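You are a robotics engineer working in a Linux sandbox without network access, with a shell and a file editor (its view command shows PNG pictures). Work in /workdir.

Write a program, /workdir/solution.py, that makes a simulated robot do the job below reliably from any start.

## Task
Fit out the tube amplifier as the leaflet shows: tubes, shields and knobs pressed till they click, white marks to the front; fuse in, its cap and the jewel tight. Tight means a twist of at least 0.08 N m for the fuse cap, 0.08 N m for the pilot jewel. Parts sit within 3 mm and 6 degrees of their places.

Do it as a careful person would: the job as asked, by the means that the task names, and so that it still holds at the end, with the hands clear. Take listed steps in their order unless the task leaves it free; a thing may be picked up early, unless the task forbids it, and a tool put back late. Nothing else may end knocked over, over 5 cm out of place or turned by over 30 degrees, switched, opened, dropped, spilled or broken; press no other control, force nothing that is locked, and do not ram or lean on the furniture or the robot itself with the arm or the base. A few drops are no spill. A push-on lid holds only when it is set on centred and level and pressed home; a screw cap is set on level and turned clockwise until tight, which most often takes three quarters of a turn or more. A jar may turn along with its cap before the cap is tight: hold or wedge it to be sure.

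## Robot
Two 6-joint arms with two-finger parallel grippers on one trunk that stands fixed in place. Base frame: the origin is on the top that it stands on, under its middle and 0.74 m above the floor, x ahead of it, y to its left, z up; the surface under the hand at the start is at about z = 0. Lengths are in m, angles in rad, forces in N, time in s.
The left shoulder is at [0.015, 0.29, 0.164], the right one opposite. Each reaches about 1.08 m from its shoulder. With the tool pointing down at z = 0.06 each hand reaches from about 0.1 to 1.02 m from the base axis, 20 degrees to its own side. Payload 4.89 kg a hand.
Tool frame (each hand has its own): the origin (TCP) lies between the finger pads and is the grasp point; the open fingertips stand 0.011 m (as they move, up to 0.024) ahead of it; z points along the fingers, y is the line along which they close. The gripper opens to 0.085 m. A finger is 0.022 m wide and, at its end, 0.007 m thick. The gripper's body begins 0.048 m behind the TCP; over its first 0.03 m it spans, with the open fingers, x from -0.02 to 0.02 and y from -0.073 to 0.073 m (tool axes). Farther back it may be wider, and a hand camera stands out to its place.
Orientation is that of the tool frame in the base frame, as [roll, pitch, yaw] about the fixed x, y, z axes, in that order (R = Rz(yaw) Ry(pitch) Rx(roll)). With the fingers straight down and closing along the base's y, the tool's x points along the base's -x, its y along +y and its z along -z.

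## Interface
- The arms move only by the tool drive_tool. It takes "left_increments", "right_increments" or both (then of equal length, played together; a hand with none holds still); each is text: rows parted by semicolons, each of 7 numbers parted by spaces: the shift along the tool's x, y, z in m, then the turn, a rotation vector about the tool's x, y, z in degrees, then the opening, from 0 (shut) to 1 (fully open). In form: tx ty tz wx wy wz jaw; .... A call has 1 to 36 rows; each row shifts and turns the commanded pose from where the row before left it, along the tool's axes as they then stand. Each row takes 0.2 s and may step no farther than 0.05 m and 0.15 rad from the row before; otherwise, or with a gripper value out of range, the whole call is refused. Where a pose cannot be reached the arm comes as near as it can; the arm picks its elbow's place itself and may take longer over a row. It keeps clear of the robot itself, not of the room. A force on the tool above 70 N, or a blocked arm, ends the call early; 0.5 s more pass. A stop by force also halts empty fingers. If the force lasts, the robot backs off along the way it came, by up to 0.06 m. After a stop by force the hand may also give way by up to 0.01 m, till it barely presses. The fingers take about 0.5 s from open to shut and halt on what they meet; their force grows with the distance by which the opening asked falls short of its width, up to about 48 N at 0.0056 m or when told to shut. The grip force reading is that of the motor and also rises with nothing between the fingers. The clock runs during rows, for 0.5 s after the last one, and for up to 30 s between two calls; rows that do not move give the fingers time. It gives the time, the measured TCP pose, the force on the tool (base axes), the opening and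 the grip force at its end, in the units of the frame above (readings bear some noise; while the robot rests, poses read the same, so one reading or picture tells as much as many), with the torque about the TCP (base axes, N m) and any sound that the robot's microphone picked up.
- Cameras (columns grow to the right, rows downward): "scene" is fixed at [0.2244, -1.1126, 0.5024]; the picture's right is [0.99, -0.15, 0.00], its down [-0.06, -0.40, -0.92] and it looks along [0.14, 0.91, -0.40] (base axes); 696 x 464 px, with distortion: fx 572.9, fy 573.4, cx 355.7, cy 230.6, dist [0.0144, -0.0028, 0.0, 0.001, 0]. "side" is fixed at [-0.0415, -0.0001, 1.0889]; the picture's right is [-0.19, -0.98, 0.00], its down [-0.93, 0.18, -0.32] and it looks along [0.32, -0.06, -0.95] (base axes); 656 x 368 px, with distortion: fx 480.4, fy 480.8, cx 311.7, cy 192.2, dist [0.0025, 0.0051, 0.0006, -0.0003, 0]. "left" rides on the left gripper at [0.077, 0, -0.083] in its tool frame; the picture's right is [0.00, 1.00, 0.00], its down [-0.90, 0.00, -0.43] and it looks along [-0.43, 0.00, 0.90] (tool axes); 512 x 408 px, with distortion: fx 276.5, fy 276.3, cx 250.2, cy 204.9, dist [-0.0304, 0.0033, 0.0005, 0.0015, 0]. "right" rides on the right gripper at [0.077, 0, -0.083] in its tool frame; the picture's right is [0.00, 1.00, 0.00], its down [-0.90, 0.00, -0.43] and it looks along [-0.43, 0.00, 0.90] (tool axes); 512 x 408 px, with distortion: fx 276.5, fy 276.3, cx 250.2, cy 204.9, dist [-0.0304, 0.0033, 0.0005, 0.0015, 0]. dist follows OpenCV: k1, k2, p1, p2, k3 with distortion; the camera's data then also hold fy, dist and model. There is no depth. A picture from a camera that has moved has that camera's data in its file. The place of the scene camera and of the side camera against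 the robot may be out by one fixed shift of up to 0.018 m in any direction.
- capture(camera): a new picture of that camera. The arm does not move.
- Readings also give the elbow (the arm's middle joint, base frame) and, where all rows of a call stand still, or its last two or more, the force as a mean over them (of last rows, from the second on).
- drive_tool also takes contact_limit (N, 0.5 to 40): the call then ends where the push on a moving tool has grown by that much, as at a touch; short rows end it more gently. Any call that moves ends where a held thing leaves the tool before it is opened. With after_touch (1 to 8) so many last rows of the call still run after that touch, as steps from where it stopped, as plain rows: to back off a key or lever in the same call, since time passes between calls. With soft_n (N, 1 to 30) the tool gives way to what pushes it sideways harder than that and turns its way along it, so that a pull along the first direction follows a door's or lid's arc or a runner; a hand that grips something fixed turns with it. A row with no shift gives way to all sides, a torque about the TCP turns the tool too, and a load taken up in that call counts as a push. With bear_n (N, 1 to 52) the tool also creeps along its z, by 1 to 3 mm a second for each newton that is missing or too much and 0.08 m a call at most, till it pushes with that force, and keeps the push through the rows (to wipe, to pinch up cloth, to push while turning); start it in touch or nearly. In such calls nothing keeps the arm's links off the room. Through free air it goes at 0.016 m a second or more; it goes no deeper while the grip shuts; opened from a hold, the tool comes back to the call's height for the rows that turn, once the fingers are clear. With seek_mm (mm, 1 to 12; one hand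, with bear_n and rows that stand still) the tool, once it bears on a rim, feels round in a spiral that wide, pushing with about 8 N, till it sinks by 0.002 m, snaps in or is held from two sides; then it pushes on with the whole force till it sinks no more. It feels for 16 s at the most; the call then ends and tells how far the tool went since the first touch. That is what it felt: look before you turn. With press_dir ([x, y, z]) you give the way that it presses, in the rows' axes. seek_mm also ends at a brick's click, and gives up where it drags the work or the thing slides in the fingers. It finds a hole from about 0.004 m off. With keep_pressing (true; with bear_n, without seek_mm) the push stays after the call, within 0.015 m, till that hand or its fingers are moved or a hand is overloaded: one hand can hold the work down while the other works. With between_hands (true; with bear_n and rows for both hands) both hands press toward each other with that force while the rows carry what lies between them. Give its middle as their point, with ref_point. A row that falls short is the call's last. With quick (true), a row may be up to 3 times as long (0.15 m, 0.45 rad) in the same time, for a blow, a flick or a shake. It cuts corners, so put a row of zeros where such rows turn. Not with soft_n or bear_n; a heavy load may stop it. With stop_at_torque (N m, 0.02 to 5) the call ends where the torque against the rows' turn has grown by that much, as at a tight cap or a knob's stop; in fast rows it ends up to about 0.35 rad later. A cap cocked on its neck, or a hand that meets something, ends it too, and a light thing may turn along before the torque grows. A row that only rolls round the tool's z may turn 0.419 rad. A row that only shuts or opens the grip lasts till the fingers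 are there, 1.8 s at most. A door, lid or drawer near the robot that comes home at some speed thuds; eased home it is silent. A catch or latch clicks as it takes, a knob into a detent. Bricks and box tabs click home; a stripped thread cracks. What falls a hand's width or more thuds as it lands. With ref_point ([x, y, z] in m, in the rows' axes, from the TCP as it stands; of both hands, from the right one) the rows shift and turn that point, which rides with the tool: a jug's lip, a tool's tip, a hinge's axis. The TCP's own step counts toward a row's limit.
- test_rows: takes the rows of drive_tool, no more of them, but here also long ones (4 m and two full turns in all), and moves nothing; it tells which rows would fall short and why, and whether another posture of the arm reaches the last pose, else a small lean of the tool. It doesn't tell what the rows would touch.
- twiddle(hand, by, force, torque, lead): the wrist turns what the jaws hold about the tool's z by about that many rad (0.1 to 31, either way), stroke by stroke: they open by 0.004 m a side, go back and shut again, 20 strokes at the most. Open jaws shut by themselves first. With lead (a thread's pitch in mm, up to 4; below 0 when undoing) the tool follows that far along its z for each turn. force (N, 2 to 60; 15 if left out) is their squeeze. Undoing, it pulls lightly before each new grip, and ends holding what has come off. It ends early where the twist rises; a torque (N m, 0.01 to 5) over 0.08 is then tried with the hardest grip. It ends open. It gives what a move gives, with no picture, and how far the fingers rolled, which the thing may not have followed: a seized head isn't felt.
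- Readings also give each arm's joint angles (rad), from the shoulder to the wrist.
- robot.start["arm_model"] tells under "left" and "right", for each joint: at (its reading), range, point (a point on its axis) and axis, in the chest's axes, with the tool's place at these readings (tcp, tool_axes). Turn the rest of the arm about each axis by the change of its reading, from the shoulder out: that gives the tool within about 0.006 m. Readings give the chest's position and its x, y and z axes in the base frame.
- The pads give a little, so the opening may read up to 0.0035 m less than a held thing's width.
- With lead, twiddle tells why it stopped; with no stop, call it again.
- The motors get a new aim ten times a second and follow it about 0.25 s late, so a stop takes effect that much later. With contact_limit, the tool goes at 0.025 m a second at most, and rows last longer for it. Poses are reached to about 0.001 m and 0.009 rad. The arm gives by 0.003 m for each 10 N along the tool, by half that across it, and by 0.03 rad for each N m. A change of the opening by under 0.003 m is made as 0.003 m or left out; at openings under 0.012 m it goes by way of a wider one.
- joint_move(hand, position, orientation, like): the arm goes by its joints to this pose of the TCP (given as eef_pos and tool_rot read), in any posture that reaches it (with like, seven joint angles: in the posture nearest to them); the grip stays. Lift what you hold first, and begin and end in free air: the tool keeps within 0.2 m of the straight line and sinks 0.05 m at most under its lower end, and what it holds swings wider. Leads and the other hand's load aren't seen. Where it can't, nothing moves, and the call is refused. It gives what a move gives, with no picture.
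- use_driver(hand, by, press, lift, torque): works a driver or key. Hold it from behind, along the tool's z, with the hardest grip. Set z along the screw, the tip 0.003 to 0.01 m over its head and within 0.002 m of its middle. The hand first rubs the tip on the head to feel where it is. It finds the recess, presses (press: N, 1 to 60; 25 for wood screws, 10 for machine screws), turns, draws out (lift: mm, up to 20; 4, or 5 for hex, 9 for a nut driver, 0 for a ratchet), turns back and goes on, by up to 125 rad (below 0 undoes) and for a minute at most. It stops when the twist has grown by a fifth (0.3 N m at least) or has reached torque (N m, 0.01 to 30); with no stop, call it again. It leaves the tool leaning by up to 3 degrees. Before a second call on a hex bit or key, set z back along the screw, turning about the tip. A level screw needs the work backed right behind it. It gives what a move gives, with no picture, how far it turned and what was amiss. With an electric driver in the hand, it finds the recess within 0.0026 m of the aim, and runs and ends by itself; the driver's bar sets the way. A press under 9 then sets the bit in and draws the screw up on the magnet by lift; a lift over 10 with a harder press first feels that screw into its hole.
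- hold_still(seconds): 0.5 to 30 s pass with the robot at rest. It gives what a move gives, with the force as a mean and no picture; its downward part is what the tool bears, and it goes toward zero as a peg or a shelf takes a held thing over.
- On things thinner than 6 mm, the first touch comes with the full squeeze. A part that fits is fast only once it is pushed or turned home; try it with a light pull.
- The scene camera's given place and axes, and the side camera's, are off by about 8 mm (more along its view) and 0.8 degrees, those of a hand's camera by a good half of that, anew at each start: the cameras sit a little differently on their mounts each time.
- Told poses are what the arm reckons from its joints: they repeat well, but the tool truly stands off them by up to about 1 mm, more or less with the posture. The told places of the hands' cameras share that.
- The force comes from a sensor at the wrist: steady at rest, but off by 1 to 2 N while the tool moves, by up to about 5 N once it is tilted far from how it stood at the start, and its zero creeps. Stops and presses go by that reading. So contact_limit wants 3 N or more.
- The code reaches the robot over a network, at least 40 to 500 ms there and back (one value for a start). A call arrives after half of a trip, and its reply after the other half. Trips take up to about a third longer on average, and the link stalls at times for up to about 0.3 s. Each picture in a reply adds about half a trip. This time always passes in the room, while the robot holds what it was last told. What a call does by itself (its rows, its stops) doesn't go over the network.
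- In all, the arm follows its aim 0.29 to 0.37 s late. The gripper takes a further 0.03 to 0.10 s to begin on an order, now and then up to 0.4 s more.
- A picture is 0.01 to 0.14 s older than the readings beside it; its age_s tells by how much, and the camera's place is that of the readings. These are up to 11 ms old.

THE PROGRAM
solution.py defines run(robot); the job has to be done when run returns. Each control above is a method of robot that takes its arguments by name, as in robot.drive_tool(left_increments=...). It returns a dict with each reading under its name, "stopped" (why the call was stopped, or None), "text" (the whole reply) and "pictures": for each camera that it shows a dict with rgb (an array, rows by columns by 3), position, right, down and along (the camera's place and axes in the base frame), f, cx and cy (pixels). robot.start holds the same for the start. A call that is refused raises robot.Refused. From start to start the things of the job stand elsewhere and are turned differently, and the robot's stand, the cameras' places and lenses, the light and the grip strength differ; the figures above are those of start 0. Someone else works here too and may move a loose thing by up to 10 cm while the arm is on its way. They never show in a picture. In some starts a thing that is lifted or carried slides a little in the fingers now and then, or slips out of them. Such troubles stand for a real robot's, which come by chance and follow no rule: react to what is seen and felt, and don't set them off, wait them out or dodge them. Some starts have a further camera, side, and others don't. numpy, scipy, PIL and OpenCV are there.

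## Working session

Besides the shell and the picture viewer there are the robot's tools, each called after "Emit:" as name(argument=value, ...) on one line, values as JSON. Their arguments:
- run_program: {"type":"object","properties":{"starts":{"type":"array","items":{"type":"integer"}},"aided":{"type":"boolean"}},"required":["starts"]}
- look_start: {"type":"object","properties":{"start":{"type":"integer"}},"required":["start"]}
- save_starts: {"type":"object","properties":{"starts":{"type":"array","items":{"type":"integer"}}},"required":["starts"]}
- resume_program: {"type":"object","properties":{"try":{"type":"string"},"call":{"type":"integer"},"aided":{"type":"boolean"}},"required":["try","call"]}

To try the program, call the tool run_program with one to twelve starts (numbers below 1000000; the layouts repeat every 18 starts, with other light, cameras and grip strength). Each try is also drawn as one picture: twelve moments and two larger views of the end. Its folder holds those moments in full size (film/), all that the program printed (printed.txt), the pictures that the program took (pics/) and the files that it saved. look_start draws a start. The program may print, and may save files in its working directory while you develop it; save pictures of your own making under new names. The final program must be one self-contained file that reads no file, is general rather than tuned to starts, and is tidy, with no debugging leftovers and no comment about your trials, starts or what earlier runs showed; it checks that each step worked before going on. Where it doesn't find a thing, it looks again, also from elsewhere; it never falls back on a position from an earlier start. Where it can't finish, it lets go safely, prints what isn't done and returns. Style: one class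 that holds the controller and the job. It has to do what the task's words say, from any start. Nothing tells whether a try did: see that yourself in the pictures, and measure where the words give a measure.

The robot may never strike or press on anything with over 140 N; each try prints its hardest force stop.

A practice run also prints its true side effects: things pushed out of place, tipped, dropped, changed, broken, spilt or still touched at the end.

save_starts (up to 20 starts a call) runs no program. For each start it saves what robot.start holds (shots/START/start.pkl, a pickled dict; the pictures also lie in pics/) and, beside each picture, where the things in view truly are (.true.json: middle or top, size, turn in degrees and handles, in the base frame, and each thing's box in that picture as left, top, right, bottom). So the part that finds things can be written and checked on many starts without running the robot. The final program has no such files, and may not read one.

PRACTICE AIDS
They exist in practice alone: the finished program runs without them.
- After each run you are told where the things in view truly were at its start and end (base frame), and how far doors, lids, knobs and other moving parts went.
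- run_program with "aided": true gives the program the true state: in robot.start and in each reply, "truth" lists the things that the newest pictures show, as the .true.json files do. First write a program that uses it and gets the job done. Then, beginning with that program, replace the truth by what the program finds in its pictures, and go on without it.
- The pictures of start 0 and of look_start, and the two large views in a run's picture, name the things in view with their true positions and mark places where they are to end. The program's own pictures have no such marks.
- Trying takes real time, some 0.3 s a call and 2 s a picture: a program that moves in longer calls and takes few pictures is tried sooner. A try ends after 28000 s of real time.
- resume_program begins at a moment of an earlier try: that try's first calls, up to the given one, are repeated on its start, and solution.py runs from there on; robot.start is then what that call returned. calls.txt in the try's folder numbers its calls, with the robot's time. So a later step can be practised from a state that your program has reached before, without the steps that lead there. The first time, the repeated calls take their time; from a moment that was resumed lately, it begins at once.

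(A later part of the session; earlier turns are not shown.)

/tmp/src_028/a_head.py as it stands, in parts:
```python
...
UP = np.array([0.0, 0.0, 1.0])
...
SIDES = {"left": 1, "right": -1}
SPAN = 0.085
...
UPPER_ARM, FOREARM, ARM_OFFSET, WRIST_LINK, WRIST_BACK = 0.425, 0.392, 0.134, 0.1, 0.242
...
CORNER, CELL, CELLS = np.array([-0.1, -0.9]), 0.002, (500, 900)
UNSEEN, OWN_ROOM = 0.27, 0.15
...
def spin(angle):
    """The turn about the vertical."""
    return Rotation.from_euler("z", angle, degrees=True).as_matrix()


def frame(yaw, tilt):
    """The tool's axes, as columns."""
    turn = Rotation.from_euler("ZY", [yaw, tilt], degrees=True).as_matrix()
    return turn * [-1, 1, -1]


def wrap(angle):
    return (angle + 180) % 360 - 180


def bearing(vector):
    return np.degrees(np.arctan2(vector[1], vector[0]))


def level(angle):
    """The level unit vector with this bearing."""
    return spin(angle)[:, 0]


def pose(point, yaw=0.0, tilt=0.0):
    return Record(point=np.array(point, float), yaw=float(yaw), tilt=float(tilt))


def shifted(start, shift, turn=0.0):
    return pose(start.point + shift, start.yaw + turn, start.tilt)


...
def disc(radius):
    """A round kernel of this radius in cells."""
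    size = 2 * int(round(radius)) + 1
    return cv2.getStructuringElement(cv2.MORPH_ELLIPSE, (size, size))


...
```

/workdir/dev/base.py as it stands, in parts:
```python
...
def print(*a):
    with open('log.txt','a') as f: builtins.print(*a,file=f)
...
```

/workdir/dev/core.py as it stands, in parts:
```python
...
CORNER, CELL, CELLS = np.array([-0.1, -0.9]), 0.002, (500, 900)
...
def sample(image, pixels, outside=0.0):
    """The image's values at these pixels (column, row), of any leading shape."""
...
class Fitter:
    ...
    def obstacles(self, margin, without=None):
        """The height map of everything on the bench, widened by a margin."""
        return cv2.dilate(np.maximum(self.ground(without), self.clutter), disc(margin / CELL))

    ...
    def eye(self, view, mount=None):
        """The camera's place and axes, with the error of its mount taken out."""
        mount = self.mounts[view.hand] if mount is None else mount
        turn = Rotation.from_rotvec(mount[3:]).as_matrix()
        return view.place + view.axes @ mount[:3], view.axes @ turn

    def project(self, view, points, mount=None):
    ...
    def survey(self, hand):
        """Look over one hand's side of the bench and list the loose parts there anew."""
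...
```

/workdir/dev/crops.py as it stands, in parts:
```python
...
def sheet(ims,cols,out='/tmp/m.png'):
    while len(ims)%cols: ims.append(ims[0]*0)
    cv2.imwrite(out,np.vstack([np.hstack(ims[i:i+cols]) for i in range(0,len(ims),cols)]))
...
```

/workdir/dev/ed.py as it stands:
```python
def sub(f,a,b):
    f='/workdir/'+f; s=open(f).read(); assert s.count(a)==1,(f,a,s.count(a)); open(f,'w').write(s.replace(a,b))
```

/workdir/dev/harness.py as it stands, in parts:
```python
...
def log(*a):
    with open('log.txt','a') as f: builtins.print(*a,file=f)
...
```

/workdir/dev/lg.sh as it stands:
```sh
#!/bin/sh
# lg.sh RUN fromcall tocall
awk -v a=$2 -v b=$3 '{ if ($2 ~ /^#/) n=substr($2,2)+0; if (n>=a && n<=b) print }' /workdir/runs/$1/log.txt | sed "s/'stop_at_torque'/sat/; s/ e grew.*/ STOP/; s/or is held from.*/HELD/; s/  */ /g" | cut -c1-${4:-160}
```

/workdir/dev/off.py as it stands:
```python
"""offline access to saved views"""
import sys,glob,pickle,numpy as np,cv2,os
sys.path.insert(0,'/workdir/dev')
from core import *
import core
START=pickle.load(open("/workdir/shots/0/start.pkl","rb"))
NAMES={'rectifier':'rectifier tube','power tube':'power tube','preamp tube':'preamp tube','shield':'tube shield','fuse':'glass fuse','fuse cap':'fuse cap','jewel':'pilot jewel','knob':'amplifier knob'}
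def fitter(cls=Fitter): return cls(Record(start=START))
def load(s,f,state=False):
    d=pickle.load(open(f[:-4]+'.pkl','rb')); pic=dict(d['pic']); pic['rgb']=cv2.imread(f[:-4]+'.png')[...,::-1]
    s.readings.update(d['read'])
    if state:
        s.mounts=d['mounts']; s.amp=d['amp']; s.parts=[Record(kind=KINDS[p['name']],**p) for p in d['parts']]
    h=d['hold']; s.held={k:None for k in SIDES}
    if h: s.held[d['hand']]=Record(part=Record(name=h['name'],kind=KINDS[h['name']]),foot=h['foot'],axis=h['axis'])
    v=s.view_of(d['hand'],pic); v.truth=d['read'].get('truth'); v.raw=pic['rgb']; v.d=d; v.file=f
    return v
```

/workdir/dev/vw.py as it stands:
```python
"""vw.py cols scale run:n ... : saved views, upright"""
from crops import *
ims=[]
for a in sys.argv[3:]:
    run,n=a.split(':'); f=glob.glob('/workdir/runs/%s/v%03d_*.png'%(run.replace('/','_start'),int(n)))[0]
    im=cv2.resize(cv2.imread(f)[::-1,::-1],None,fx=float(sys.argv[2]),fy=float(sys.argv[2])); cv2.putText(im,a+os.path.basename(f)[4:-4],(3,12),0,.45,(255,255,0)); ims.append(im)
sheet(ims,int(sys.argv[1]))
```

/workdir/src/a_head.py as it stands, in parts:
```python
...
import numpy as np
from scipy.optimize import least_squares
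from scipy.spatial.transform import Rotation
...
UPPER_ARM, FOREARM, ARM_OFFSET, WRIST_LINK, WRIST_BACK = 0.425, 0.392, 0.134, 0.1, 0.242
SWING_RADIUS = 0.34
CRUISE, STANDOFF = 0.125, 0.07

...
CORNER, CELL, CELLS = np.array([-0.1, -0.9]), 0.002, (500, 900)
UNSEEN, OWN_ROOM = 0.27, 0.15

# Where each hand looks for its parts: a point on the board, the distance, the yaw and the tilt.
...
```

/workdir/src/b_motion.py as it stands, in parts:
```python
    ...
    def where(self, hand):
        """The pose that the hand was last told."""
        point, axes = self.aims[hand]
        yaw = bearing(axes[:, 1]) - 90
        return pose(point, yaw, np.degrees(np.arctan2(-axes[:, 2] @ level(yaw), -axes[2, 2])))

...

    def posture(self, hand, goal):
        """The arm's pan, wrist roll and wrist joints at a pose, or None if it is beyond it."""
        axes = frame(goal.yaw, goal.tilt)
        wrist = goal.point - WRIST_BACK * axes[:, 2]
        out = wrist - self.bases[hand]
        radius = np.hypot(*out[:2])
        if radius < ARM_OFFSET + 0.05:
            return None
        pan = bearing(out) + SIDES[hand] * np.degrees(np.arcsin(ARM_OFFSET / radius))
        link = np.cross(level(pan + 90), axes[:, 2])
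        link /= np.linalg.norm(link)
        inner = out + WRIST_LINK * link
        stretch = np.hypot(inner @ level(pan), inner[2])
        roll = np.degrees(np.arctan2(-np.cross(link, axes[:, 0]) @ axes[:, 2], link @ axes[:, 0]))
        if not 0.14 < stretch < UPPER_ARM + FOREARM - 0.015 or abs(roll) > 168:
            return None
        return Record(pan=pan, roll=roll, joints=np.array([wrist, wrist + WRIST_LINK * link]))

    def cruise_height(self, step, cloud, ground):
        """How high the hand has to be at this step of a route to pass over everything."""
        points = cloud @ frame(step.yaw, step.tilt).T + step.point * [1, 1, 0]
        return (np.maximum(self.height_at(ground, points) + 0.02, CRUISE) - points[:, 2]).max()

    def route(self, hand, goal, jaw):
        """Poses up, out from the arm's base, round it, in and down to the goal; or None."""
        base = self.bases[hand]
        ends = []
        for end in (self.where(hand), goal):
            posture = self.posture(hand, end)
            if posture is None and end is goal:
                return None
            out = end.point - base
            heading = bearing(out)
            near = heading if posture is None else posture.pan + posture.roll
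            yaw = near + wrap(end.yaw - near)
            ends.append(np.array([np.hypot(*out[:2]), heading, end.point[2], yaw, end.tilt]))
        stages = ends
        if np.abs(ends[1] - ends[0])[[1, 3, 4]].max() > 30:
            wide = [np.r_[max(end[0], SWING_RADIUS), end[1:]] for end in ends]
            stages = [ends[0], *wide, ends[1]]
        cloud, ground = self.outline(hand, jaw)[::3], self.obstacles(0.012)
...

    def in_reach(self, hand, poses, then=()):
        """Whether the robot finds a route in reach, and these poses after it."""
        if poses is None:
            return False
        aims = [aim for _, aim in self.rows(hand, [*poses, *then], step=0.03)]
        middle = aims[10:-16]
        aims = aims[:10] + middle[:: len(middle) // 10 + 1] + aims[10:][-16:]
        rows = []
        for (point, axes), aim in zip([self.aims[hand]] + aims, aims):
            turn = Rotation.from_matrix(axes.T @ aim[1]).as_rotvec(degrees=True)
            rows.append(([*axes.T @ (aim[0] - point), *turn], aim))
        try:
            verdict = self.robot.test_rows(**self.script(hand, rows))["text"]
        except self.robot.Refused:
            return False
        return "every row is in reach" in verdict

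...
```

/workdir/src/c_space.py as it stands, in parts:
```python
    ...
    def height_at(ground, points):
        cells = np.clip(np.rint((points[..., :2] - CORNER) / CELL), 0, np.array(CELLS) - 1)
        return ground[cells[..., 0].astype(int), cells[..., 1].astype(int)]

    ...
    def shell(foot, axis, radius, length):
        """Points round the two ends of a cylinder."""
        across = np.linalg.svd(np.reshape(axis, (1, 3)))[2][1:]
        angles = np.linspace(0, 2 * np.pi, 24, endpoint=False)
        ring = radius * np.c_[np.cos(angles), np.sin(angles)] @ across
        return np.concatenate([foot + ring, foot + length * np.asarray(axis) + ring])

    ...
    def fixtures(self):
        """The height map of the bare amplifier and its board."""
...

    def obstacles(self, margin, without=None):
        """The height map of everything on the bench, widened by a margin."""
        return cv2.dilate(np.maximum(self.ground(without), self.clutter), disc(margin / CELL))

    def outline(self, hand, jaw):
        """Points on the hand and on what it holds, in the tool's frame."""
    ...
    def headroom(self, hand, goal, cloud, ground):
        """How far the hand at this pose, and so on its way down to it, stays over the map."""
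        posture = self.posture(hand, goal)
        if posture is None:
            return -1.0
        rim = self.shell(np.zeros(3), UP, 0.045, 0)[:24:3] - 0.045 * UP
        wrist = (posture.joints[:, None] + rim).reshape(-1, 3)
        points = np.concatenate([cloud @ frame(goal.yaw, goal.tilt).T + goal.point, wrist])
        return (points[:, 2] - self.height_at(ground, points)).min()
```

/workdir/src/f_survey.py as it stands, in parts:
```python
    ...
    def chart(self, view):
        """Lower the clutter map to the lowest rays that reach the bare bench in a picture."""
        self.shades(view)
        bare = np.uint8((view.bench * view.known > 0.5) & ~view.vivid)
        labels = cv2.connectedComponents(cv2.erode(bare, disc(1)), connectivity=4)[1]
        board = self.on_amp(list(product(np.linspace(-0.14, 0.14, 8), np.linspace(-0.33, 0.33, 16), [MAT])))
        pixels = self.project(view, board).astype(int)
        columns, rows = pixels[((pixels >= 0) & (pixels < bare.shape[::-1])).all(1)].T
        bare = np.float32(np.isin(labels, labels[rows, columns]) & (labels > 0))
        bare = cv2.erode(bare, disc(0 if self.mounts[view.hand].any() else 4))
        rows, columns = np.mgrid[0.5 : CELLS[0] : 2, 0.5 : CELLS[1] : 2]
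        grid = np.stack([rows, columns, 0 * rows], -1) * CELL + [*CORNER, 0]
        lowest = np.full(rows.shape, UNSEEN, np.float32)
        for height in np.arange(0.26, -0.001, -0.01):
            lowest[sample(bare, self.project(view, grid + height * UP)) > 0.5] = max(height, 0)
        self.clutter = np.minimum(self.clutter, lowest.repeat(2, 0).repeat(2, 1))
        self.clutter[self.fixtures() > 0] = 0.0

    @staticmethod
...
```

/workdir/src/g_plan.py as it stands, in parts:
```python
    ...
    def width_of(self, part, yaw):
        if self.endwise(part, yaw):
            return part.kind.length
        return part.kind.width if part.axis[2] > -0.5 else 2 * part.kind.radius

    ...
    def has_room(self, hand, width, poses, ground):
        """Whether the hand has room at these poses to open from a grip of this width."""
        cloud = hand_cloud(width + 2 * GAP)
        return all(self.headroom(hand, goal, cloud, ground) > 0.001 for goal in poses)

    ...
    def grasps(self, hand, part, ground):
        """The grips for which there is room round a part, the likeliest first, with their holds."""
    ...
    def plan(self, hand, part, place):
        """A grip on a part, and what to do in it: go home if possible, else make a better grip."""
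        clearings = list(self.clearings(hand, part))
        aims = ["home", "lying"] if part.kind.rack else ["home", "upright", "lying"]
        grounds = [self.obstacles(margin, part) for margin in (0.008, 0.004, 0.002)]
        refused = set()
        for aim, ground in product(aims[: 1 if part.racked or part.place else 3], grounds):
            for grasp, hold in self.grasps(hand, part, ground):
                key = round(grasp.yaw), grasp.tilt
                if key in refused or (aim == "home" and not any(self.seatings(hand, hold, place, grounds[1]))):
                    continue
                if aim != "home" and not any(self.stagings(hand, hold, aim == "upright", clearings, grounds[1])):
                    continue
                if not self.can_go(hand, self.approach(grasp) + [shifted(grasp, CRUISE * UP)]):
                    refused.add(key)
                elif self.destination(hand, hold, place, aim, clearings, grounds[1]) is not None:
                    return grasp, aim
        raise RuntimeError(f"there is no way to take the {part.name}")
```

```bash
cd /workdir/dev; for r in 76 85; do echo == $r; grep -B4 -A9 "TROUBLE.*left the tool" ../runs/032_start$r/log.txt | cut -c1-140| sed 's/  */ /g'; done; echo == 85; grep -E "FIT knob|plan knob|TROUBLE" ../runs/032_start85/log.txt | cut -c1-110; echo == 86;  sh lg.sh 032_start86 335 500 130 | grep -v "^ \(knob\|jewel\|fuse\)" | head -22; echo; for r in 77 88; do grep -B3 -A5 "TROUBLE" ../runs/032_start$r/log.txt | cut -c1-130| sed 's/  */ /g'; done
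```

```text
== 76
 452.4 #335 FIT fuse foot[244. 185.5 12. ] ax[0. 0. 1.] mark None sc 1.01 (-0.008, 0.132)
 452.4 #335 examined fuse foot[244. 185.5 12. ] ax[0. 0. 1.] mark None sc 1.01 | truth d[-1. 0.5 0. ] mark -180 T0
 452.4 #337 plan fuse (-0.008, 0.132) [244. 185.5 57.5] y0 t0 home cpu 0.3 calls 2
 471.7 #348 {} [243.7 187. 87.2] y0.1 F [-0.5 0.2 0. ] Tz 0.01 e held thing left the tool; the commanded pose is now the measured on
 471.7 #348 TROUBLE RuntimeError('a move was stopped: stopped in row 4 (left hand): the held thing left the tool; the commanded pose is now 
 486.4 #360 survey left amp [ 0.3589 -0.0505 0.0345]
 fuse foot[243.8 184.4 12. ] ax[0. 0. 1.] mark None sc 1.00
 486.4 #360 FIT fuse foot[243.8 184.4 12. ] ax[0. 0. 1.] mark None sc 1.00 (-0.008, 0.132)
 486.4 #360 examined fuse foot[243.8 184.4 12. ] ax[0. 0. 1.] mark None sc 1.00 | truth d[-1.2 -0.6 0. ] mark 175 T0
 486.4 #362 plan fuse (-0.008, 0.132) [243.8 184.4 57.5] y0 t0 home cpu 0.2 calls 2
 501.1 #372 picked True open 0.0063 foot [-0.4 0. 45.3]
 501.1 #373 insert [350.5 81.5 119.3] y0 t-0
 504.2 #376 amp moved [-0. 1.3] -0.01 extra views 0
 508.9 #378 feel True [-0.1 -0.7 3.3] F [-0.2 -0.4 0.4]
== 85
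1703.2 #1246 picked True open 0.0198 foot [-0.3 0. 28.9]
1703.2 #1247 insert [250.9 -3.6 98.4] y-166 t0
1703.2 #1249 !! heard: thud
1707.7 #1249 {} [ 454.3 -352. 302.5] y58.8 F [ 0.1 -0.4 0.2] Tz 0.01 e held thing left the tool; the commanded pose is now the measur
1707.7 #1249 TROUBLE RuntimeError('a move was stopped: stopped in row 17 (right hand): the held thing left the tool; the commanded pose is n
1725.3 #1261 survey right amp [ 0.3103 -0.0969 -0.2442]
 knob foot[ 454.8 -380. 12. ] ax[0. 0. 1.] mark None sc 0.77
1725.3 #1261 FIT knob foot[ 454.8 -380. 12. ] ax[0. 0. 1.] mark None sc 0.77 (-0.06, 0.093)
1730.2 #1264 mark v109 exam 35.9/0.44 | truth d[-0.2 1.4 -0.5] mark 38 T0
1730.2 #1264 examined knob foot[ 454.8 -380. 12. ] ax[0. 0. 1.] mark 35.9 sc 0.77 | truth d[-0.2 1. -0.5] mark 38 T0
1730.2 #1266 plan knob (-0.06, 0.093) [ 448.7 -377.3 43.5] y-24 t-30 upright cpu 0.5 calls 2
1733.5 #1269 seen knob foot[ 454.4 -379.2 12. ] ax[0. 0. 1.] mark 35.9 sc 0.76 | truth d[-0.6 1.8 -0.5] mark 38 T0
1733.5 #1269 mark v110 pick 32.9/0.44 | truth d[-0.6 1.8 -0.5] mark 38 T0
1745.7 #1276 picked True open 0.0205 foot [10.8 -0. 30.8]
== 85
1183.6 #713 FIT knob foot[ 188.2 -398.6   12. ] ax[0. 0. 1.] mark None sc 0.78 (-0.06, 0.093)
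1190.8 #821 TROUBLE RuntimeError('there is no way to take the knob') ['                 ~~~~~~~~~^^^^^^^^^^^^^
1225.5 #833 FIT knob foot[ 243.8 -336.8   12. ] ax[0. 0. 1.] mark None sc 0.79 (-0.06, 0.031)
1231.8 #840  plan knob (-0.06, 0.031) [ 246.7 -335.1   43.3] y31 t15 upright cpu 0.4 calls 2
1273.8 #864  plan knob (-0.06, 0.031) [ 422.  -518.    29.3] y30 t0 home cpu 0.2 calls 2
1368.4 #927 FIT knob foot[ 248.3 -398.3   12. ] ax[0. 0. 1.] mark None sc 0.80 (-0.06, -0.031)
1374.9 #934  plan knob (-0.06, -0.031) [ 250.3 -395.4   43.3] y55 t15 upright cpu 0.5 calls 3
1418.1 #957  plan knob (-0.06, -0.031) [ 422.  -516.    29.3] y11 t0 home cpu 0.2 calls 2
1497.8 #1008 FIT knob foot[ 310.  -398.2   12. ] ax[0. 0. 1.] mark None sc 0.80 (-0.06, -0.093)
1503.2 #1013  plan knob (-0.06, -0.093) [ 310.  -398.2   41.3] y-51 t0 home cpu 0.2 calls 2
1594.7 #1078 FIT knob foot[ 188.  -397.9   12. ] ax[0. 0. 1.] mark None sc 0.81 (-0.06, 0.093)
1600.8 #1185 TROUBLE RuntimeError('there is no way to take the knob') ['                 ~~~~~~~~~^^^^^^^^^^^^
1635.9 #1196 FIT knob foot[ 187.9 -397.5   12. ] ax[0. 0. 1.] mark None sc 0.82 (-0.06, 0.093)
1643.0 #1213  plan knob (-0.06, 0.093) [ 191.6 -392.    43.5] y56 t30 upright cpu 0.7 calls 12
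1688.5 #1236  plan knob (-0.06, 0.093) [ 422.  -516.    29.3] y-0 t0 home cpu 0.3 calls 2
1707.7 #1249 TROUBLE RuntimeError('a move was stopped: stopped in row 17 (right hand): the held thing left the
1725.3 #1261 FIT knob foot[ 454.8 -380.    12. ] ax[0. 0. 1.] mark None sc 0.77 (-0.06, 0.093)
1730.2 #1266  plan knob (-0.06, 0.093) [ 448.7 -377.3   43.5] y-24 t-30 upright cpu 0.5 calls 2
1761.2 #1288  plan knob (-0.06, 0.093) [ 422.  -516.    29.3] y-30 t0 home cpu 0.2 calls 2
== 86
 501.1 #335 picked True open 0.0292 foot [-29. 0. 32.6]
 501.1 #336 set down [494. -90.3 41.5] y90 t60
 509.6 #339 feel True [ 1.3 -1.7 15. ] F [-1.2 -5.5 7.7]
 523.4 #348 examined shield foot[ 494. -104. 0.] ax[0. 0. 1.] mark None sc 0.00 | truth d[ -1. -40. 12.5] mark -92 T90
 523.4 #348 TROUBLE RuntimeError('the shield is no longer where it was seen') [' ~~~~~~~~~~^^^^^^^^^^^^^^^^^^^^^^^^^^^^^^^^^^^^^^^
 562.6 #369 survey right amp [ 0.3099 -0.0003 0.1283]
 shield foot[ 390.4 -274.7 12. ] ax[0. 0. 1.] mark None sc 0.91
 562.6 #369 FIT shield foot[ 390.4 -274.7 12. ] ax[0. 0. 1.] mark None sc 0.91 (-0.002, -0.056)
 562.6 #369 examined shield foot[ 390.4 -274.7 12. ] ax[0. 0. 1.] mark None sc 0.91 | truth d[ 0.4 0.3 -0.5] mark -180 T0
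 562.6 #371 plan shield (-0.002, -0.056) [ 390.4 -274.7 67.7] y0 t0 home cpu 0.2 calls 2
 581.3 #374 seen shield foot[ 390.4 -275.5 12. ] ax[0. 0. 1.] mark None sc 0.94 | truth d[ 0.4 -0.5 -0.5] mark -180 T0
 593.0 #381 picked True open 0.0296 foot [-0. -0. 55.4]
 593.0 #382 insert [307.8 -56.3 129.4] y0 t-0
 604.2 #387 feel True [-0.3 0.2 3.1] F [ 0.1 -0.1 0.8]
 613.0 #394 feel True [0.3 0.5 2.7] F [-0.8 -0.5 1. ]
 615.0 #395 {'bear_n': 15} [308. -55.3 152.5] y0.3 F [-3.9 -3.3 16.2] Tz 0.0 
 617.0 #396 {'bear_n': 25} [308.1 -55.2 152.4] y0.3 F [-5.9 -5.1 26.6] Tz 0.0 
 619.0 #397 {'bear_n': 33} [308. -55.6 152.3] y0.3 F [-7.4 -6.5 34.3] Tz 0.01 
 621.0 #398 {'bear_n': 41} [308.1 -55.5 152.3] y0.3 F [-8.8 -7.8 41.9] Tz 0.02 
 623.0 #399 {'bear_n': 50} [308.2 -55.5 152.2] y0.3 F [-10. -8.9 49.5] Tz 0.02 
 624.5 #400 NOT FAST shield
 624.5 #400 FIT shield foot[307.7 -55.8 74. ] ax[0. 0. 1.] mark None sc 0.94 (-0.002, 0.0)

 372.9 #279 examined shield foot[ 359.3 -224.5 12. ] ax[0. 0. 1.] mark None sc 0.92 | truth d[ 0.3 0.5 -0.5] mark -180 T0
 372.9 #281 plan shield (-0.002, 0.0) [ 359.3 -224.5 67.7] y45 t0 home cpu 0.2 calls 2
 378.4 #285 seen shield foot[ 359.3 -224.5 12. ] ax[0. 0. 1.] mark None sc 0.94 | truth d[ 0.3 0.5 -0.5] mark -180 T0
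 391.6 #293 TROUBLE RuntimeError('the fingers missed the shield') [' ~~~~~~~~~~~~^^^^^^^', ' self.take(hand,
 407.3 #305 survey right amp [0.31 0.0006 0.0305]
 shield foot[ 425.1 -224.7 12. ] ax[0. 0. 1.] mark None sc 0.94
 shield foot[ 268.7 -245.5 12. ] ax[0. 0. 1.] mark None sc 0.92
 knob foot[ 248.2 -299.5 12. ] ax[0. 0. 1.] mark None sc 0.80
 knob foot[ 308.8 -299.5 12. ] ax[0. 0. 1.] mark None sc 0.79
1300.2 #763 DONE knob
1300.2 #763 FIT knob foot[ 359.2 -250.3 12. ] ax[0. 0. 1.] mark None sc 0.70 (-0.06, -0.093)
1304.5 #766 examined knob foot[ 359.2 -250.3 12. ] ax[0. 0. 1.] mark None sc 0.70 | truth d[-22.8 -84.3 -0.5] mark 132 T0
1304.5 #766 TROUBLE RuntimeError('the knob is no longer where it was seen') [' ~~~~~~~~~~^^^^^^^^^^^^^^^^^^^^^^^^^^^^^^^^^^^^^^
1319.6 #777 survey right amp [0.3608 0.0488 0.0584]
 knob foot[ 380.6 -165.2 12. ] ax[0. 0. 1.] mark None sc 0.72
1319.6 #777 FIT knob foot[ 380.6 -165.2 12. ] ax[0. 0. 1.] mark None sc 0.72 (-0.06, -0.093)
1323.8 #780 mark v81 exam 132.4/0.32 | truth d[-1.4 -0.4 -0.5] mark 132 T0
1323.8 #780 examined knob foot[ 380.6 -165.2 12. ] ax[0. 0. 1.] mark 132.4 sc 0.72 | truth d[-1.4 0.8 -0.5] mark 132 T0
```

```bash
cd /workdir/dev; cat > mp.py <<'E'
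"""mp.py run [call]: the obstacle map of a saved state, robot at the bottom"""
from crops import *
ims=[]
for a in sys.argv[1:]:
    run,_,n=a.partition(':'); fs=sorted(glob.glob('../runs/%s/state%s*.pkl'%(run.replace('/','_start'),n and '%04d'%int(n))))
    s=fitter(); vars(s).update(pickle.load(open(fs[-1],'rb'))); g=s.obstacles(0)
    im=cv2.applyColorMap(np.uint8(np.clip(g/.27,0,1)**.6*255),cv2.COLORMAP_TURBO)[100:420,120:480][::-1,::-1].copy(); cv2.putText(im,a,(3,12),0,.45,(255,255,255)); ims.append(im)
sheet(ims,min(len(ims),4))
E
rm -f /tmp/m.png; python mp.py 032/73 032/74 032/84 032/78:357 2>&1 | tail -1; ls ../runs/032_start78/state* | xargs -n1 basename | tr '\n' ' '
```

```text
IndexError: list index out of range
state0026.pkl state0072.pkl state0124.pkl state0171.pkl state0200.pkl state0230.pkl state0282.pkl state0312.pkl state0342.pkl state0387.pkl state0455.pkl state0482.pkl state0576.pkl state0752.pkl state0831.pkl state0884.pkl state0939.pkl 
```

```bash
cd /workdir/dev; rm -f /tmp/m.png; python mp.py 032/73 032/74 032/84 032/86; cp /tmp/m.png /tmp/m1.png; ls ../runs/032_start84/v04[5-9]* ../runs/032_start84/v05[0]* | grep png | xargs -n1 basename | tr '\n' ' '; python vw.py 4 0.7 032/84:46 032/84:47 032/84:48 032/84:49; python - <<'E'
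import cv2,numpy as np
a=cv2.imread('/tmp/m1.png'); b=cv2.imread('/tmp/m.png'); b=cv2.resize(b,(a.shape[1],b.shape[0])); cv2.imwrite('/tmp/m.png',np.vstack([a,b]))
E
cat > a.py <<'E'
import re,glob
for f in sorted(glob.glob('../runs/0[23][82]*/log.txt')):
    L=open(f).read().split('FIT ')
    out=[]
    for b in L:
        if b.startswith('knob'):
            for m in re.finditer(r'picked True open (\S+).*\n.*(insert|set down).*\n(?:.*amp moved.*\n)?(.*)',b):
                z=re.search(r'feel \w+ \[.*?(\S+)\s*\] F',m.group(3)); out.append('%s%s:%s'%(m.group(1)[3:],m.group(2)[0],z.group(1) if z else 'OUT'))
    if out: print(f[8:20],*out)
E
python a.py
```

```text
v045_pick.png v046_insert.png v047_exam.png v048_exam.png v049_pick.png v050_survey.png 028_start62/ 208s:6.4 208i:3.8 205i:12.3 208i:11.6 208i:12.3
028_start63/ 205s:5.9 205i:12.4 208i:4. 208s:6. 205i:4. 208i:12.2
028_start64/ 205s:6.2 201i:OUT 209i:13.4 209i:12.6 205i:11.8
028_start65/ 201s:6.2 205i:12. 208i:13.4 208s:6.3 205i:13.4 208i:3.8
028_start69/ 209i:13.8 209i:13.4 209i:13.4 209i:12.5
032_start72/ 199s:5.9 195i:13.5 207i:4. 207i:13.1 207i:12.3
032_start75/ 201s:6. 205i:3.8 208i:13.3 208s:6. 205i:12.9 208i:4.2
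032_start76/ 204s:6. 208i:3.8 208i:13.3 208i:12.7 208i:12.5
032_start77/ 2s:5.9 209i:13. 209i:12.1 209s:6. 2i:13.6 209i:3.9
032_start78/ 208s:6.1 204i:6.8 208i:13. 208i:12.2 208i:12.2
032_start79/ 204s:6. 204i:12.7 208i:13.4 208s:6.1 2i:11.4 208i:13.
032_start85/ 208s:6. 198i:12. 198s:8.7 205i:12.1 208i:13.3 208s:6.5 198i:OUT 205s:5.9 198i:12.5
032_start88/ 207i:7.1 207i:7.5 207i:3.7 204i:13.4
```

View /tmp/m.png

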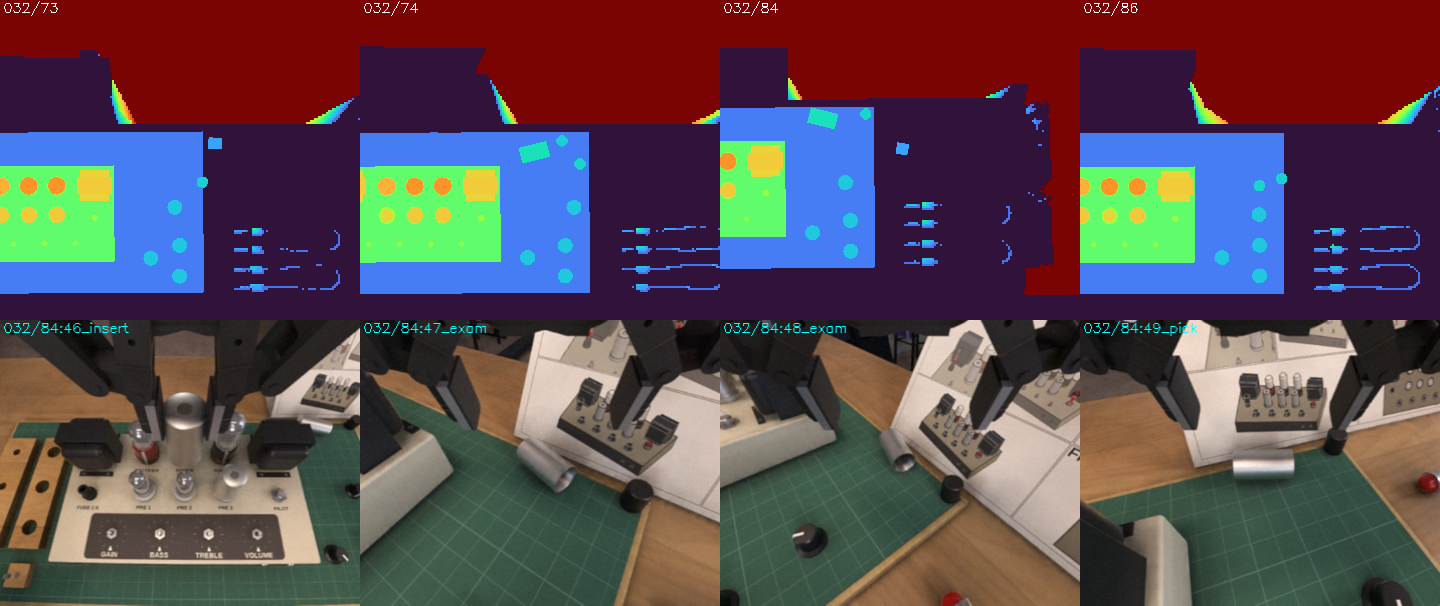

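```bash
cd /workdir/dev; cat > a.py <<'E'
from crops import *
import json
seen={}
for d in sorted(glob.glob('../shots/*'),key=lambda d:int(d.split('/')[-1])):
    for f in glob.glob(d+'/pics/*.true.json')+glob.glob(d+'/*.true.json'):
        J=json.load(open(f)); J=J if isinstance(J,list) else J.get('things',J)
        for t in J:
            if isinstance(t,dict) and t['name'] not in NAMES.values(): seen.setdefault(t['name'],{})[int(d.split('/')[-1])%18]=t
for n,v in seen.items(): print(n,len(v),{k:x for k,x in list(v.values())[0].items() if k in('centre','size','yaw','tilt','foot_top_z','middle')})
c=seen['tube amplifier chassis']; k='centre' if 'centre' in list(c.values())[0] else 'middle'
print({i:((np.array(t[k])-c[i][k]).round(3)[:2].tolist(),t['yaw']) for i,t in seen['amplifier leaflet'].items() if i in c})
# overlay a slope on a side view
s=fitter(); ims=[]
for f in sorted(glob.glob('../runs/032_start73/v0*survey.png'))[3:11]:
    v=load(s,f,True); im=v.raw[...,::-1].copy(); L=seen['amplifier leaflet'][1]; x,y,z=L[k]; a,b,h=L['size']
    P=np.array([[x-b/2,y-a/2,0],[x-b/2,y+a/2,0],[x+b/2,y+a/2,h],[x+b/2,y-a/2,h]])
    for i in range(4):
        q=np.linspace(P[i],P[(i+1)%4],30); q=q[((q-s.eye(v)[0])@s.eye(v)[1])[:,2]>.05]
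        for p in s.project(v,q): cv2.circle(im,tuple(int(u) for u in np.clip(p,-99,999)),1,(0,0,255),-1)
    ims.append(cv2.resize(im[::-1,::-1],None,fx=.62,fy=.62))
sheet(ims[:4],4)
E
rm -f /tmp/m.png; python a.py
```

```text
amplifier leaflet 12 {'centre': [0.635, -0.49, 0.133], 'size': [0.42, 0.193, 0.265], 'yaw': -90.0, 'tilt': 0, 'foot_top_z': [0.0, 0.265]}
red patch lead 1 {'centre': [0.185, -0.65, 0.003]}Traceback (most recent call last):
  File "/workdir/dev/a.py", line 10, in <module>
    c=seen['tube amplifier chassis']; k='centre' if 'centre' in list(c.values())[0] else 'middle'
      ~~~~^^^^^^^^^^^^^^^^^^^^^^^^^^
KeyError: 'tube amplifier chassis'
```

View /tmp/m.png

```text
The path /tmp/m.png does not exist. Please provide a valid path.
```

```bash
cd /workdir/dev; python - <<'E'
s=open('a.py').read()
s=s.replace("c=seen['tube amplifier chassis']; k='centre' if 'centre' in list(c.values())[0] else 'middle'","k='centre'").replace("print({i:((np.array(t[k])-c[i][k]).round(3)[:2].tolist(),t['yaw']) for i,t in seen['amplifier leaflet'].items() if i in c})","print({i:(t[k][:2],t['yaw']) for i,t in seen['amplifier leaflet'].items()})").replace("L=seen['amplifier leaflet'][1]; x,y,z=L[k]","L=seen['amplifier leaflet'][0]; x,y,z=.585,-.39,0")
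open('a.py','w').write(s)
E
rm -f /tmp/m.png; python a.py | tail -1
```

```text
{0: ([0.635, -0.49], -90.0), 2: ([0.585, -0.44], -90.0), 4: ([0.635, -0.44], -90.0), 5: ([0.585, -0.39], -90.0), 6: ([0.585, -0.34], -90.0), 7: ([0.592, -0.424], -89.0), 8: ([0.644, -0.458], -90.0), 9: ([0.585, -0.39], -90.0), 10: ([0.585, -0.34], -90.0), 11: ([0.585, -0.39], -90.0), 14: ([0.585, -0.39], -90.0), 15: ([0.635, -0.29], -90.0)}
```

View /tmp/m.png

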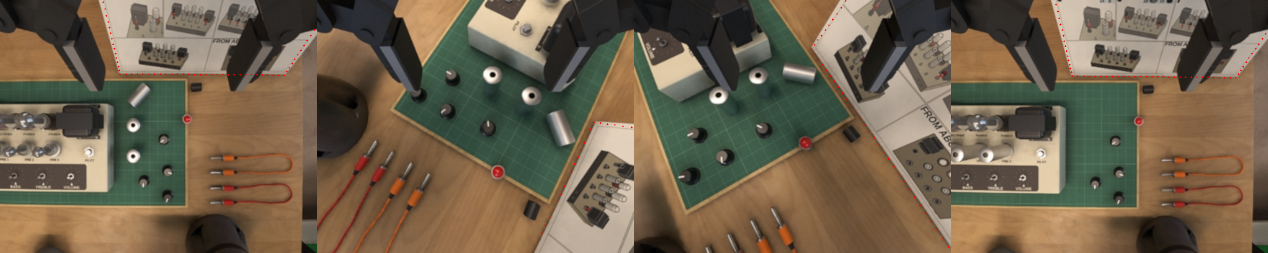

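```bash
cd /workdir/dev; cat > a.py <<'E'
from crops import *
s=fitter(); V=[load(s,f,True) for f in sorted(glob.glob('../runs/032_start73/v0*survey.png'))[3:20]]
R=[]
for x0 in np.arange(.476,.50,.002):
  for ang in np.arange(48,70,1.):
    u,w=np.meshgrid(np.arange(-.58,-.2,.002),np.arange(.01,.16,.002))
    P=np.stack([x0+w*np.cos(np.radians(ang)),u,w*np.sin(np.radians(ang))],-1)
    G=[(sample(v.grey,s.project(v,P)),sample(v.open,s.project(v,P))>.99) for v in V[:3]]
    sc=[]
    for i in range(3):
        for j in range(i):
            m=G[i][1]&G[j][1]
            if m.sum()>500: sc.append(np.corrcoef(G[i][0][m],G[j][0][m])[0,1])
    R.append((round(np.mean(sc),3),round(x0,3),ang,len(sc)))
print(sorted(R)[::-1][:4])
f=sorted(glob.glob('../runs/032_start73/state*.pkl'))[-1]; vars(s).update(pickle.load(open(f,'rb')))
j=int((-.39+.9)/CELL); print('first tall x',CORNER[0]+CELL*np.argmax((s.clutter[:,j]>.1)&(np.arange(500)>250)))
E
python a.py
```

```text
[(np.float64(0.979), np.float64(0.484), np.float64(60.0), 3), (np.float64(0.978), np.float64(0.486), np.float64(62.0), 3), (np.float64(0.978), np.float64(0.486), np.float64(61.0), 3), (np.float64(0.977), np.float64(0.488), np.float64(63.0), 3)]
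first tall x 0.492
```

```bash
cd /workdir/dev; sh lg.sh 032_start86 318 348 150 | tail -12; ls ../runs/032_start86/film | tr '\n' ' '; n=$(grep -o "end v[0-9]*" ../runs/032_start86/log.txt | head -1 | cut -c6-); echo $n; ls ../runs/032_start86/v04[7-9]*.png ../runs/032_start86/v05[0-9]*.png | xargs -n1 basename | tr '\n' ' '; grep -h -A1 "set down" ../runs/0{28,32}*/log.txt | grep -v "^--" | paste - - | awk '{$1=$2="";print}' | sed 's/set down//; s/[0-9.]* #[0-9]* feel//; s/  */ /g' | grep -v "t0 \|t-0 " | awk '{ if ($0 ~ /t(4|5|6|7|-4|-5|-6|-7)[0-9]/) print}' | cut -c1-90
```

```text
 485.6 #323 end v48 -0.33 cos 0.69
 485.6 #323 end v49 -0.64 cos -0.72
 485.6 #323 examined shield foot[ 296. -207.5 27. ] ax[ 0.07 -1. -0. ] mark None sc 0.82 | truth d[-0. 2. 0.] mark -86 T90
 485.6 #325 plan shield (-0.002, -0.056) [ 298.9 -248.8 40.5] y94 t-30 upright cpu 0.3 calls 2
 488.5 #328 seen shield foot[ 295.6 -207.5 27. ] ax[ 0.07 -1. -0. ] mark None sc 0.93 | truth d[-0.4 2. 0. ] mark -86 T90
 501.1 #335 picked True open 0.0292 foot [-29. 0. 32.6]
 501.1 #336 set down [494. -90.3 41.5] y90 t60
 509.6 #339 feel True [ 1.3 -1.7 15. ] F [-1.2 -5.5 7.7]
 523.4 #348 examined shield foot[ 494. -104. 0.] ax[0. 0. 1.] mark None sc 0.00 | truth d[ -1. -40. 12.5] mark -92 T90
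 523.4 #348 TROUBLE RuntimeError('the shield is no longer where it was seen') [' ~~~~~~~~~~^^^^^^^^^^^^^^^^^^^^^^^^^^^^^^^^^^^^^^^^^^^^^^^^^^^^^^^^^^^
00_0s.png 01_41s.png 02_66s.png 03_102s.png 04_147s.png 05_206s.png 06_255s.png 07_354s.png 08_441s.png 09_617s.png 10_723s.png 11_822s.png 48
v047_exam.png v048_exam.png v049_exam.png v050_pick.png v051_exam.png v052_exam.png v053_survey.png v054_survey.png v055_survey.png v056_survey.png v057_survey.png v058_survey.png v059_pick.png  [ 457.8 -326.6 39.9] y61 t-45 True [-0.8 0.6 8.1] F [ 0.1 -0.7 -1.3]
 [ 346. -247.1 53.6] y-90 t60 True [ 0.3 -0.6 4.4] F [ 5.1 3. -0.2]
 [ 386. -370.6 27.6] y-90 t-45 True [ 0.6 -0.3 7.4] F [-4.7 -2. 1.3]
 [ 406.3 -309. 35.9] y150 t60 True [ 0.4 -0.1 6.4] F [-1.7 -1.8 -0.9]
 [ 413. -377.8 26.8] y60 t-45 True [1. 1.3 7.5] F [ 0.5 0.3 -2.5]
 [ 403.1 -309.5 39.6] y-30 t-45 True [0.1 0.1 6.5] F [ 1.1 -2.2 2. ]
 [ 414.9 -530.6 38.5] y-119 t70 True [0. 0.5 4.2] F [-3.9 -1. 0.8]
 [ 411.9 -537.7 25.2] y-120 t60 True [ 0.3 -0.2 5.6] F [-3. -1.1 1.7]
 [ 348.1 -143.9 50.1] y-90 t70 True [-0.3 0.3 3. ] F [ 0.4 -1. 1.4]
 [ 456.6 -313.5 44.7] y-30 t-45 True [-0. -1.1 8.2] F [ 0.5 -0.4 2.5]
 [ 440.1 -246.4 33. ] y-90 t70 True [-0.1 0.6 6.4] F [ 0.3 -1.4 0.6]
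 [ 458.7 -518.6 41.3] y-150 t60 True [-0.1 -0. 6.2] F [1.8 2.8 0.3]
 [494. -90.4 41.7] y90 t60 True [ 0. -0. 5.5] F [2.4 2.2 0.9]
 [ 386. -257.4 36.1] y-90 t60 True [-0.6 0. 6.5] F [-1.3 -0.8 2. ]
 [ 410.5 -248.2 50.2] y150 t70 555.2 #370 {} [ 407.8 -253.2 95.3] y150.0 F [-1. -0.8 0.5] 
 [494. -42.5 38.3] y90 t70 True [-0.3 -0.6 4.6] F [-0.3 0.3 -0.8]
 [ 382. -305. 26.3] y-90 t-45 True [-0.2 0.4 7.2] F [-0.3 0.8 0.2]
 [ 397.4 -194. 38.3] y-0 t-45 True [-1.2 0.9 8.3] F [-0.3 -1.6 2.2]
 [ 414.1 -533.7 41.1] y-120 t60 True [-0.1 -0.1 5.4] F [-2.3 -1.9 2.8]
 [ 412.8 -535.9 27.9] y-120 t60 True [0. 0.8 5.8] F [-2.2 -1.7 3.1]
 [494. -90.3 41.5] y90 t60 True [ 1.3 -1.7 15. ] F [-1.2 -5.5 7.7]
```

```bash
cd /workdir/dev; cat > p.py <<'E'
from ed import sub
B='src/b_motion.py'
s=open('/workdir/'+B).read()
a=s.index('    def posture('); b=s.index('    def in_reach(')
s=s[:a]+'''    def posture(self, hand, goal):
        """The arm's pan and wrist roll at a pose, and its underside; None if it is beyond it."""
        axes = frame(goal.yaw, goal.tilt)
        wrist = goal.point - WRIST_BACK * axes[:, 2]
        out = wrist - self.bases[hand]
        radius = np.hypot(*out[:2])
        if radius < ARM_OFFSET + 0.05:
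            return None
        pan = bearing(out) + SIDES[hand] * np.degrees(np.arcsin(ARM_OFFSET / radius))
        ahead, aside = spin(pan).T[:2]
        link = np.cross(aside, axes[:, 2])
        link /= np.linalg.norm(link)
        span = out + WRIST_LINK * link + SIDES[hand] * ARM_OFFSET * aside
        stretch = np.linalg.norm(span)
        roll = np.degrees(np.arctan2(-np.cross(link, axes[:, 0]) @ axes[:, 2], link @ axes[:, 0]))
        if not 0.14 < stretch < UPPER_ARM + FOREARM - 0.015 or abs(roll) > 168:
            return None
        bend = np.arccos((FOREARM**2 + stretch**2 - UPPER_ARM**2) / (2 * FOREARM * stretch))
        slope = np.arctan2(span[2], span @ ahead) - bend
        forearm = span - np.outer([0, 0.08, 0.16], np.cos(slope) * ahead + np.sin(slope) * UP)
        inner = out + WRIST_LINK * link
        joints = self.bases[hand] + np.vstack([out, inner, (inner + span) / 2, forearm])
        return Record(pan=pan, roll=roll, underside=(joints[:, None] + JOINT_RIM).reshape(-1, 3))

    def route(self, hand, goal, jaw):
        """Poses up, out from the arm's base, round it, in and down to the goal; or None."""
        base = self.bases[hand]
        ends = []
        for end in (self.where(hand), goal):
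            posture = self.posture(hand, end)
            if posture is None and end is goal:
                return None
            out = end.point - base
            heading = bearing(out)
            near = heading if posture is None else posture.pan + posture.roll
            yaw = near + wrap(end.yaw - near)
            ends.append(np.array([np.hypot(*out[:2]), heading, end.point[2], yaw, end.tilt]))
        stages = ends
        if np.abs(ends[1] - ends[0])[[1, 3, 4]].max() > 30:
            wide = [np.r_[max(end[0], SWING_RADIUS), end[1:]] for end in ends]
            stages = [ends[0], *wide, ends[1]]
        states = [stages[0]]
        for start, end in zip(stages, stages[1:]):
            count = int(np.ceil(np.linalg.norm((end - start) / [0.036, 4.5, 0.036, 8, 8])))
            states += list(np.linspace(start, end, count + 1)[1:])
        poses = [pose((base + radius * level(heading)) * [1, 1, 0] + z * UP, yaw, tilt)
                 for radius, heading, z, yaw, tilt in states]
        if any(self.posture(hand, step) is None for step in poses[len(poses) // 2 :]):
            return None
        cloud = self.outline(hand, jaw)[::3]
        ground = np.maximum(self.obstacles(0.014) + 0.02, CRUISE)
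        heights = maximum_filter1d(
            [step.point[2] + max(-self.headroom(step, cloud, ground, hand), 0) for step in poses], 7)
        climb = np.maximum.accumulate
        heights = np.minimum(climb(heights), climb(heights[::-1])[::-1])
        for step, height in zip(poses, heights):
            step.point[2] = height
        return poses + [goal]

'''+s[b:]
s=s.replace('self.headroom(step, cloud, ground, hand)','self.headroom(hand, step, cloud, ground)')
open('/workdir/'+B,'w').write(s)
sub('src/c_space.py','''        """How far the hand at this pose, and so on its way down to it, stays over the map."""
        posture = self.posture(hand, goal)
        if posture is None:
            return -1.0
        rim = self.shell(np.zeros(3), UP, 0.045, 0)[:24:3] - 0.045 * UP
        wrist = (posture.joints[:, None] + rim).reshape(-1, 3)
        points = np.concatenate([cloud @ frame(goal.yaw, goal.tilt).T + goal.point, wrist])
''','''        """How far the hand and the arm at this pose, and so on their way down, stay over a map."""
        points = cloud @ frame(goal.yaw, goal.tilt).T + goal.point
        posture = self.posture(hand, goal)
        if posture is not None:
            points = np.concatenate([points, posture.underside])
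''')
sub('src/g_plan.py','''        return all(self.headroom(hand, goal, cloud, ground) > 0.001 for goal in poses)''','''        return all(self.posture(hand, goal) and self.headroom(hand, goal, cloud, ground) > 0.001
                   for goal in poses)''')
sub('src/a_head.py','from scipy.optimize','from scipy.ndimage import maximum_filter1d, minimum_filter1d\nfrom scipy.optimize')
sub('src/a_head.py','''SWING_RADIUS = 0.34
CRUISE, STANDOFF = 0.125, 0.07''','''JOINT_RIM = 0.05 * np.array([(0, 0, -1)] + [(np.cos(a), np.sin(a), -0.7) for a in np.arange(8) * np.pi / 4])
SWING_RADIUS = 0.34
CRUISE, STANDOFF = 0.095, 0.07''')
sub('src/a_head.py','''UNSEEN, OWN_ROOM = 0.27, 0.15''','''UNSEEN, OWN_ROOM = 0.27, 0.15
EASEL_SLOPE = 1.9''')
sub('src/f_survey.py','''        self.clutter[self.fixtures() > 0] = 0.0
''','''        self.clutter[self.fixtures() > 0] = 0.0
''')
sub('src/c_space.py','''    def obstacles(self, margin, without=None):
        """The height map of everything on the bench, widened by a margin."""
        return cv2.dilate(np.maximum(self.ground(without), self.clutter), disc(margin / CELL))''','''    def surroundings(self):
        """The clutter map, in which the leaflet's easel behind the board leans back."""
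        if self.amp is None:
            return self.clutter
        x = CORNER[0] + CELL * np.arange(CELLS[0], dtype=np.float32)[:, None]
        tall = (self.clutter > 0.08) & (x > self.amp[0] + 0.1)
        foot = minimum_filter1d(np.where(tall, x, np.inf).min(0), int(0.08 / CELL))
        lean = 0.016 + EASEL_SLOPE * np.maximum(x - foot, 0)
        return np.where(x > foot, np.minimum(self.clutter, lean), self.clutter).astype(np.float32)

    def obstacles(self, margin, without=None):
        """The height map of everything on the bench, widened by a margin."""
        return cv2.dilate(np.maximum(self.ground(without), self.surroundings()), disc(margin / CELL))''')
sub('src/g_plan.py','[shifted(grasp, CRUISE * UP)]','[shifted(grasp, CRUISE * UP)]')
E
python p.py; sh mk.sh x3; cat > a.py <<'E'
from crops import *
import time
s=fitter(); vars(s).update(pickle.load(open('../runs/032_start78/state0342.pkl','rb')))
g=pose([.4078,-.2532,.0953],150,70); P=s.posture('right',g).underside; G=s.obstacles(0)
print(P[::9].round(3)); print((P[:,2]-s.height_at(G,P)).reshape(6,9).min(1).round(3))
w=pose([0.4807, -0.3801, 0.2982],0,0); print(s.posture('right',w).underside[::9].round(3)+[0,0,.05])
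for run in ('73','74','84'):
    f=sorted(glob.glob('../runs/032_start%s/state*.pkl'%run))[-1]
    s=fitter(); vars(s).update(pickle.load(open(f,'rb'))); s.can_go=lambda h,p: s.route(h,p[0],SPAN) is not None
    for k in s.parts:
      if k.place is None and k.name in('shield','fuse cap','jewel'):
        t=time.time(); 
        try: g,aim=s.plan('right',k,k.kind.places[0]); print(run,k.name,k.foot.round(3),k.axis.round(2),g.point.round(3),round(wrap(g.yaw)),g.tilt,aim,s.width_of(k,g.yaw),round(time.time()-t,1))
        except RuntimeError as e: print(run,k.name,k.foot.round(3),k.axis.round(2),e,[(round(wrap(a.yaw)),a.tilt) for a,h in s.grasps('right',k,s.obstacles(.002,k))])
E
python a.py
```

```text
[[ 0.211 -0.139  0.128]
 [ 0.157 -0.18   0.055]
 [ 0.197 -0.234  0.055]
 [ 0.237 -0.287  0.055]
 [ 0.245 -0.282  0.134]
 [ 0.252 -0.276  0.213]]
[0.077 0.043 0.043 0.043 0.122 0.201]
[[ 0.481 -0.38   0.54 ]
 [ 0.383 -0.357  0.54 ]
 [ 0.368 -0.423  0.54 ]
 [ 0.353 -0.488  0.54 ]
 [ 0.275 -0.47   0.548]
 [ 0.198 -0.452  0.556]]
73 jewel [ 0.374 -0.346  0.012] [0. 0. 1.] [ 0.374 -0.346  0.04 ] 0 0.0 home 0.021 0.3
73 fuse cap [ 0.452 -0.384  0.01 ] [0.03 1.   0.  ] there is no way to take the fuse cap []
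74 shield [ 0.441 -0.316  0.027] [-0.24  0.97  0.  ] there is no way to take the shield []
74 jewel [ 0.457 -0.345  0.012] [0. 0. 1.] there is no way to take the jewel []
74 fuse cap [ 0.411 -0.381  0.012] [0. 0. 1.] [ 0.411 -0.381  0.044] 0 0.0 home 0.021 0.2
84 shield [ 0.496 -0.173  0.027] [0.24 0.97 0.  ] [ 0.499 -0.146  0.037] -14 -20.0 lying 0.055 0.6
84 jewel [ 0.439 -0.317  0.01 ] [0.17 0.98 0.  ] [ 0.444 -0.293  0.029] -100 -30.0 upright 0.021 0.3
84 fuse cap [ 0.511 -0.233  0.012] [0. 0. 1.] [ 0.504 -0.233  0.042] 1 -30.0 upright 0.021 0.5
```

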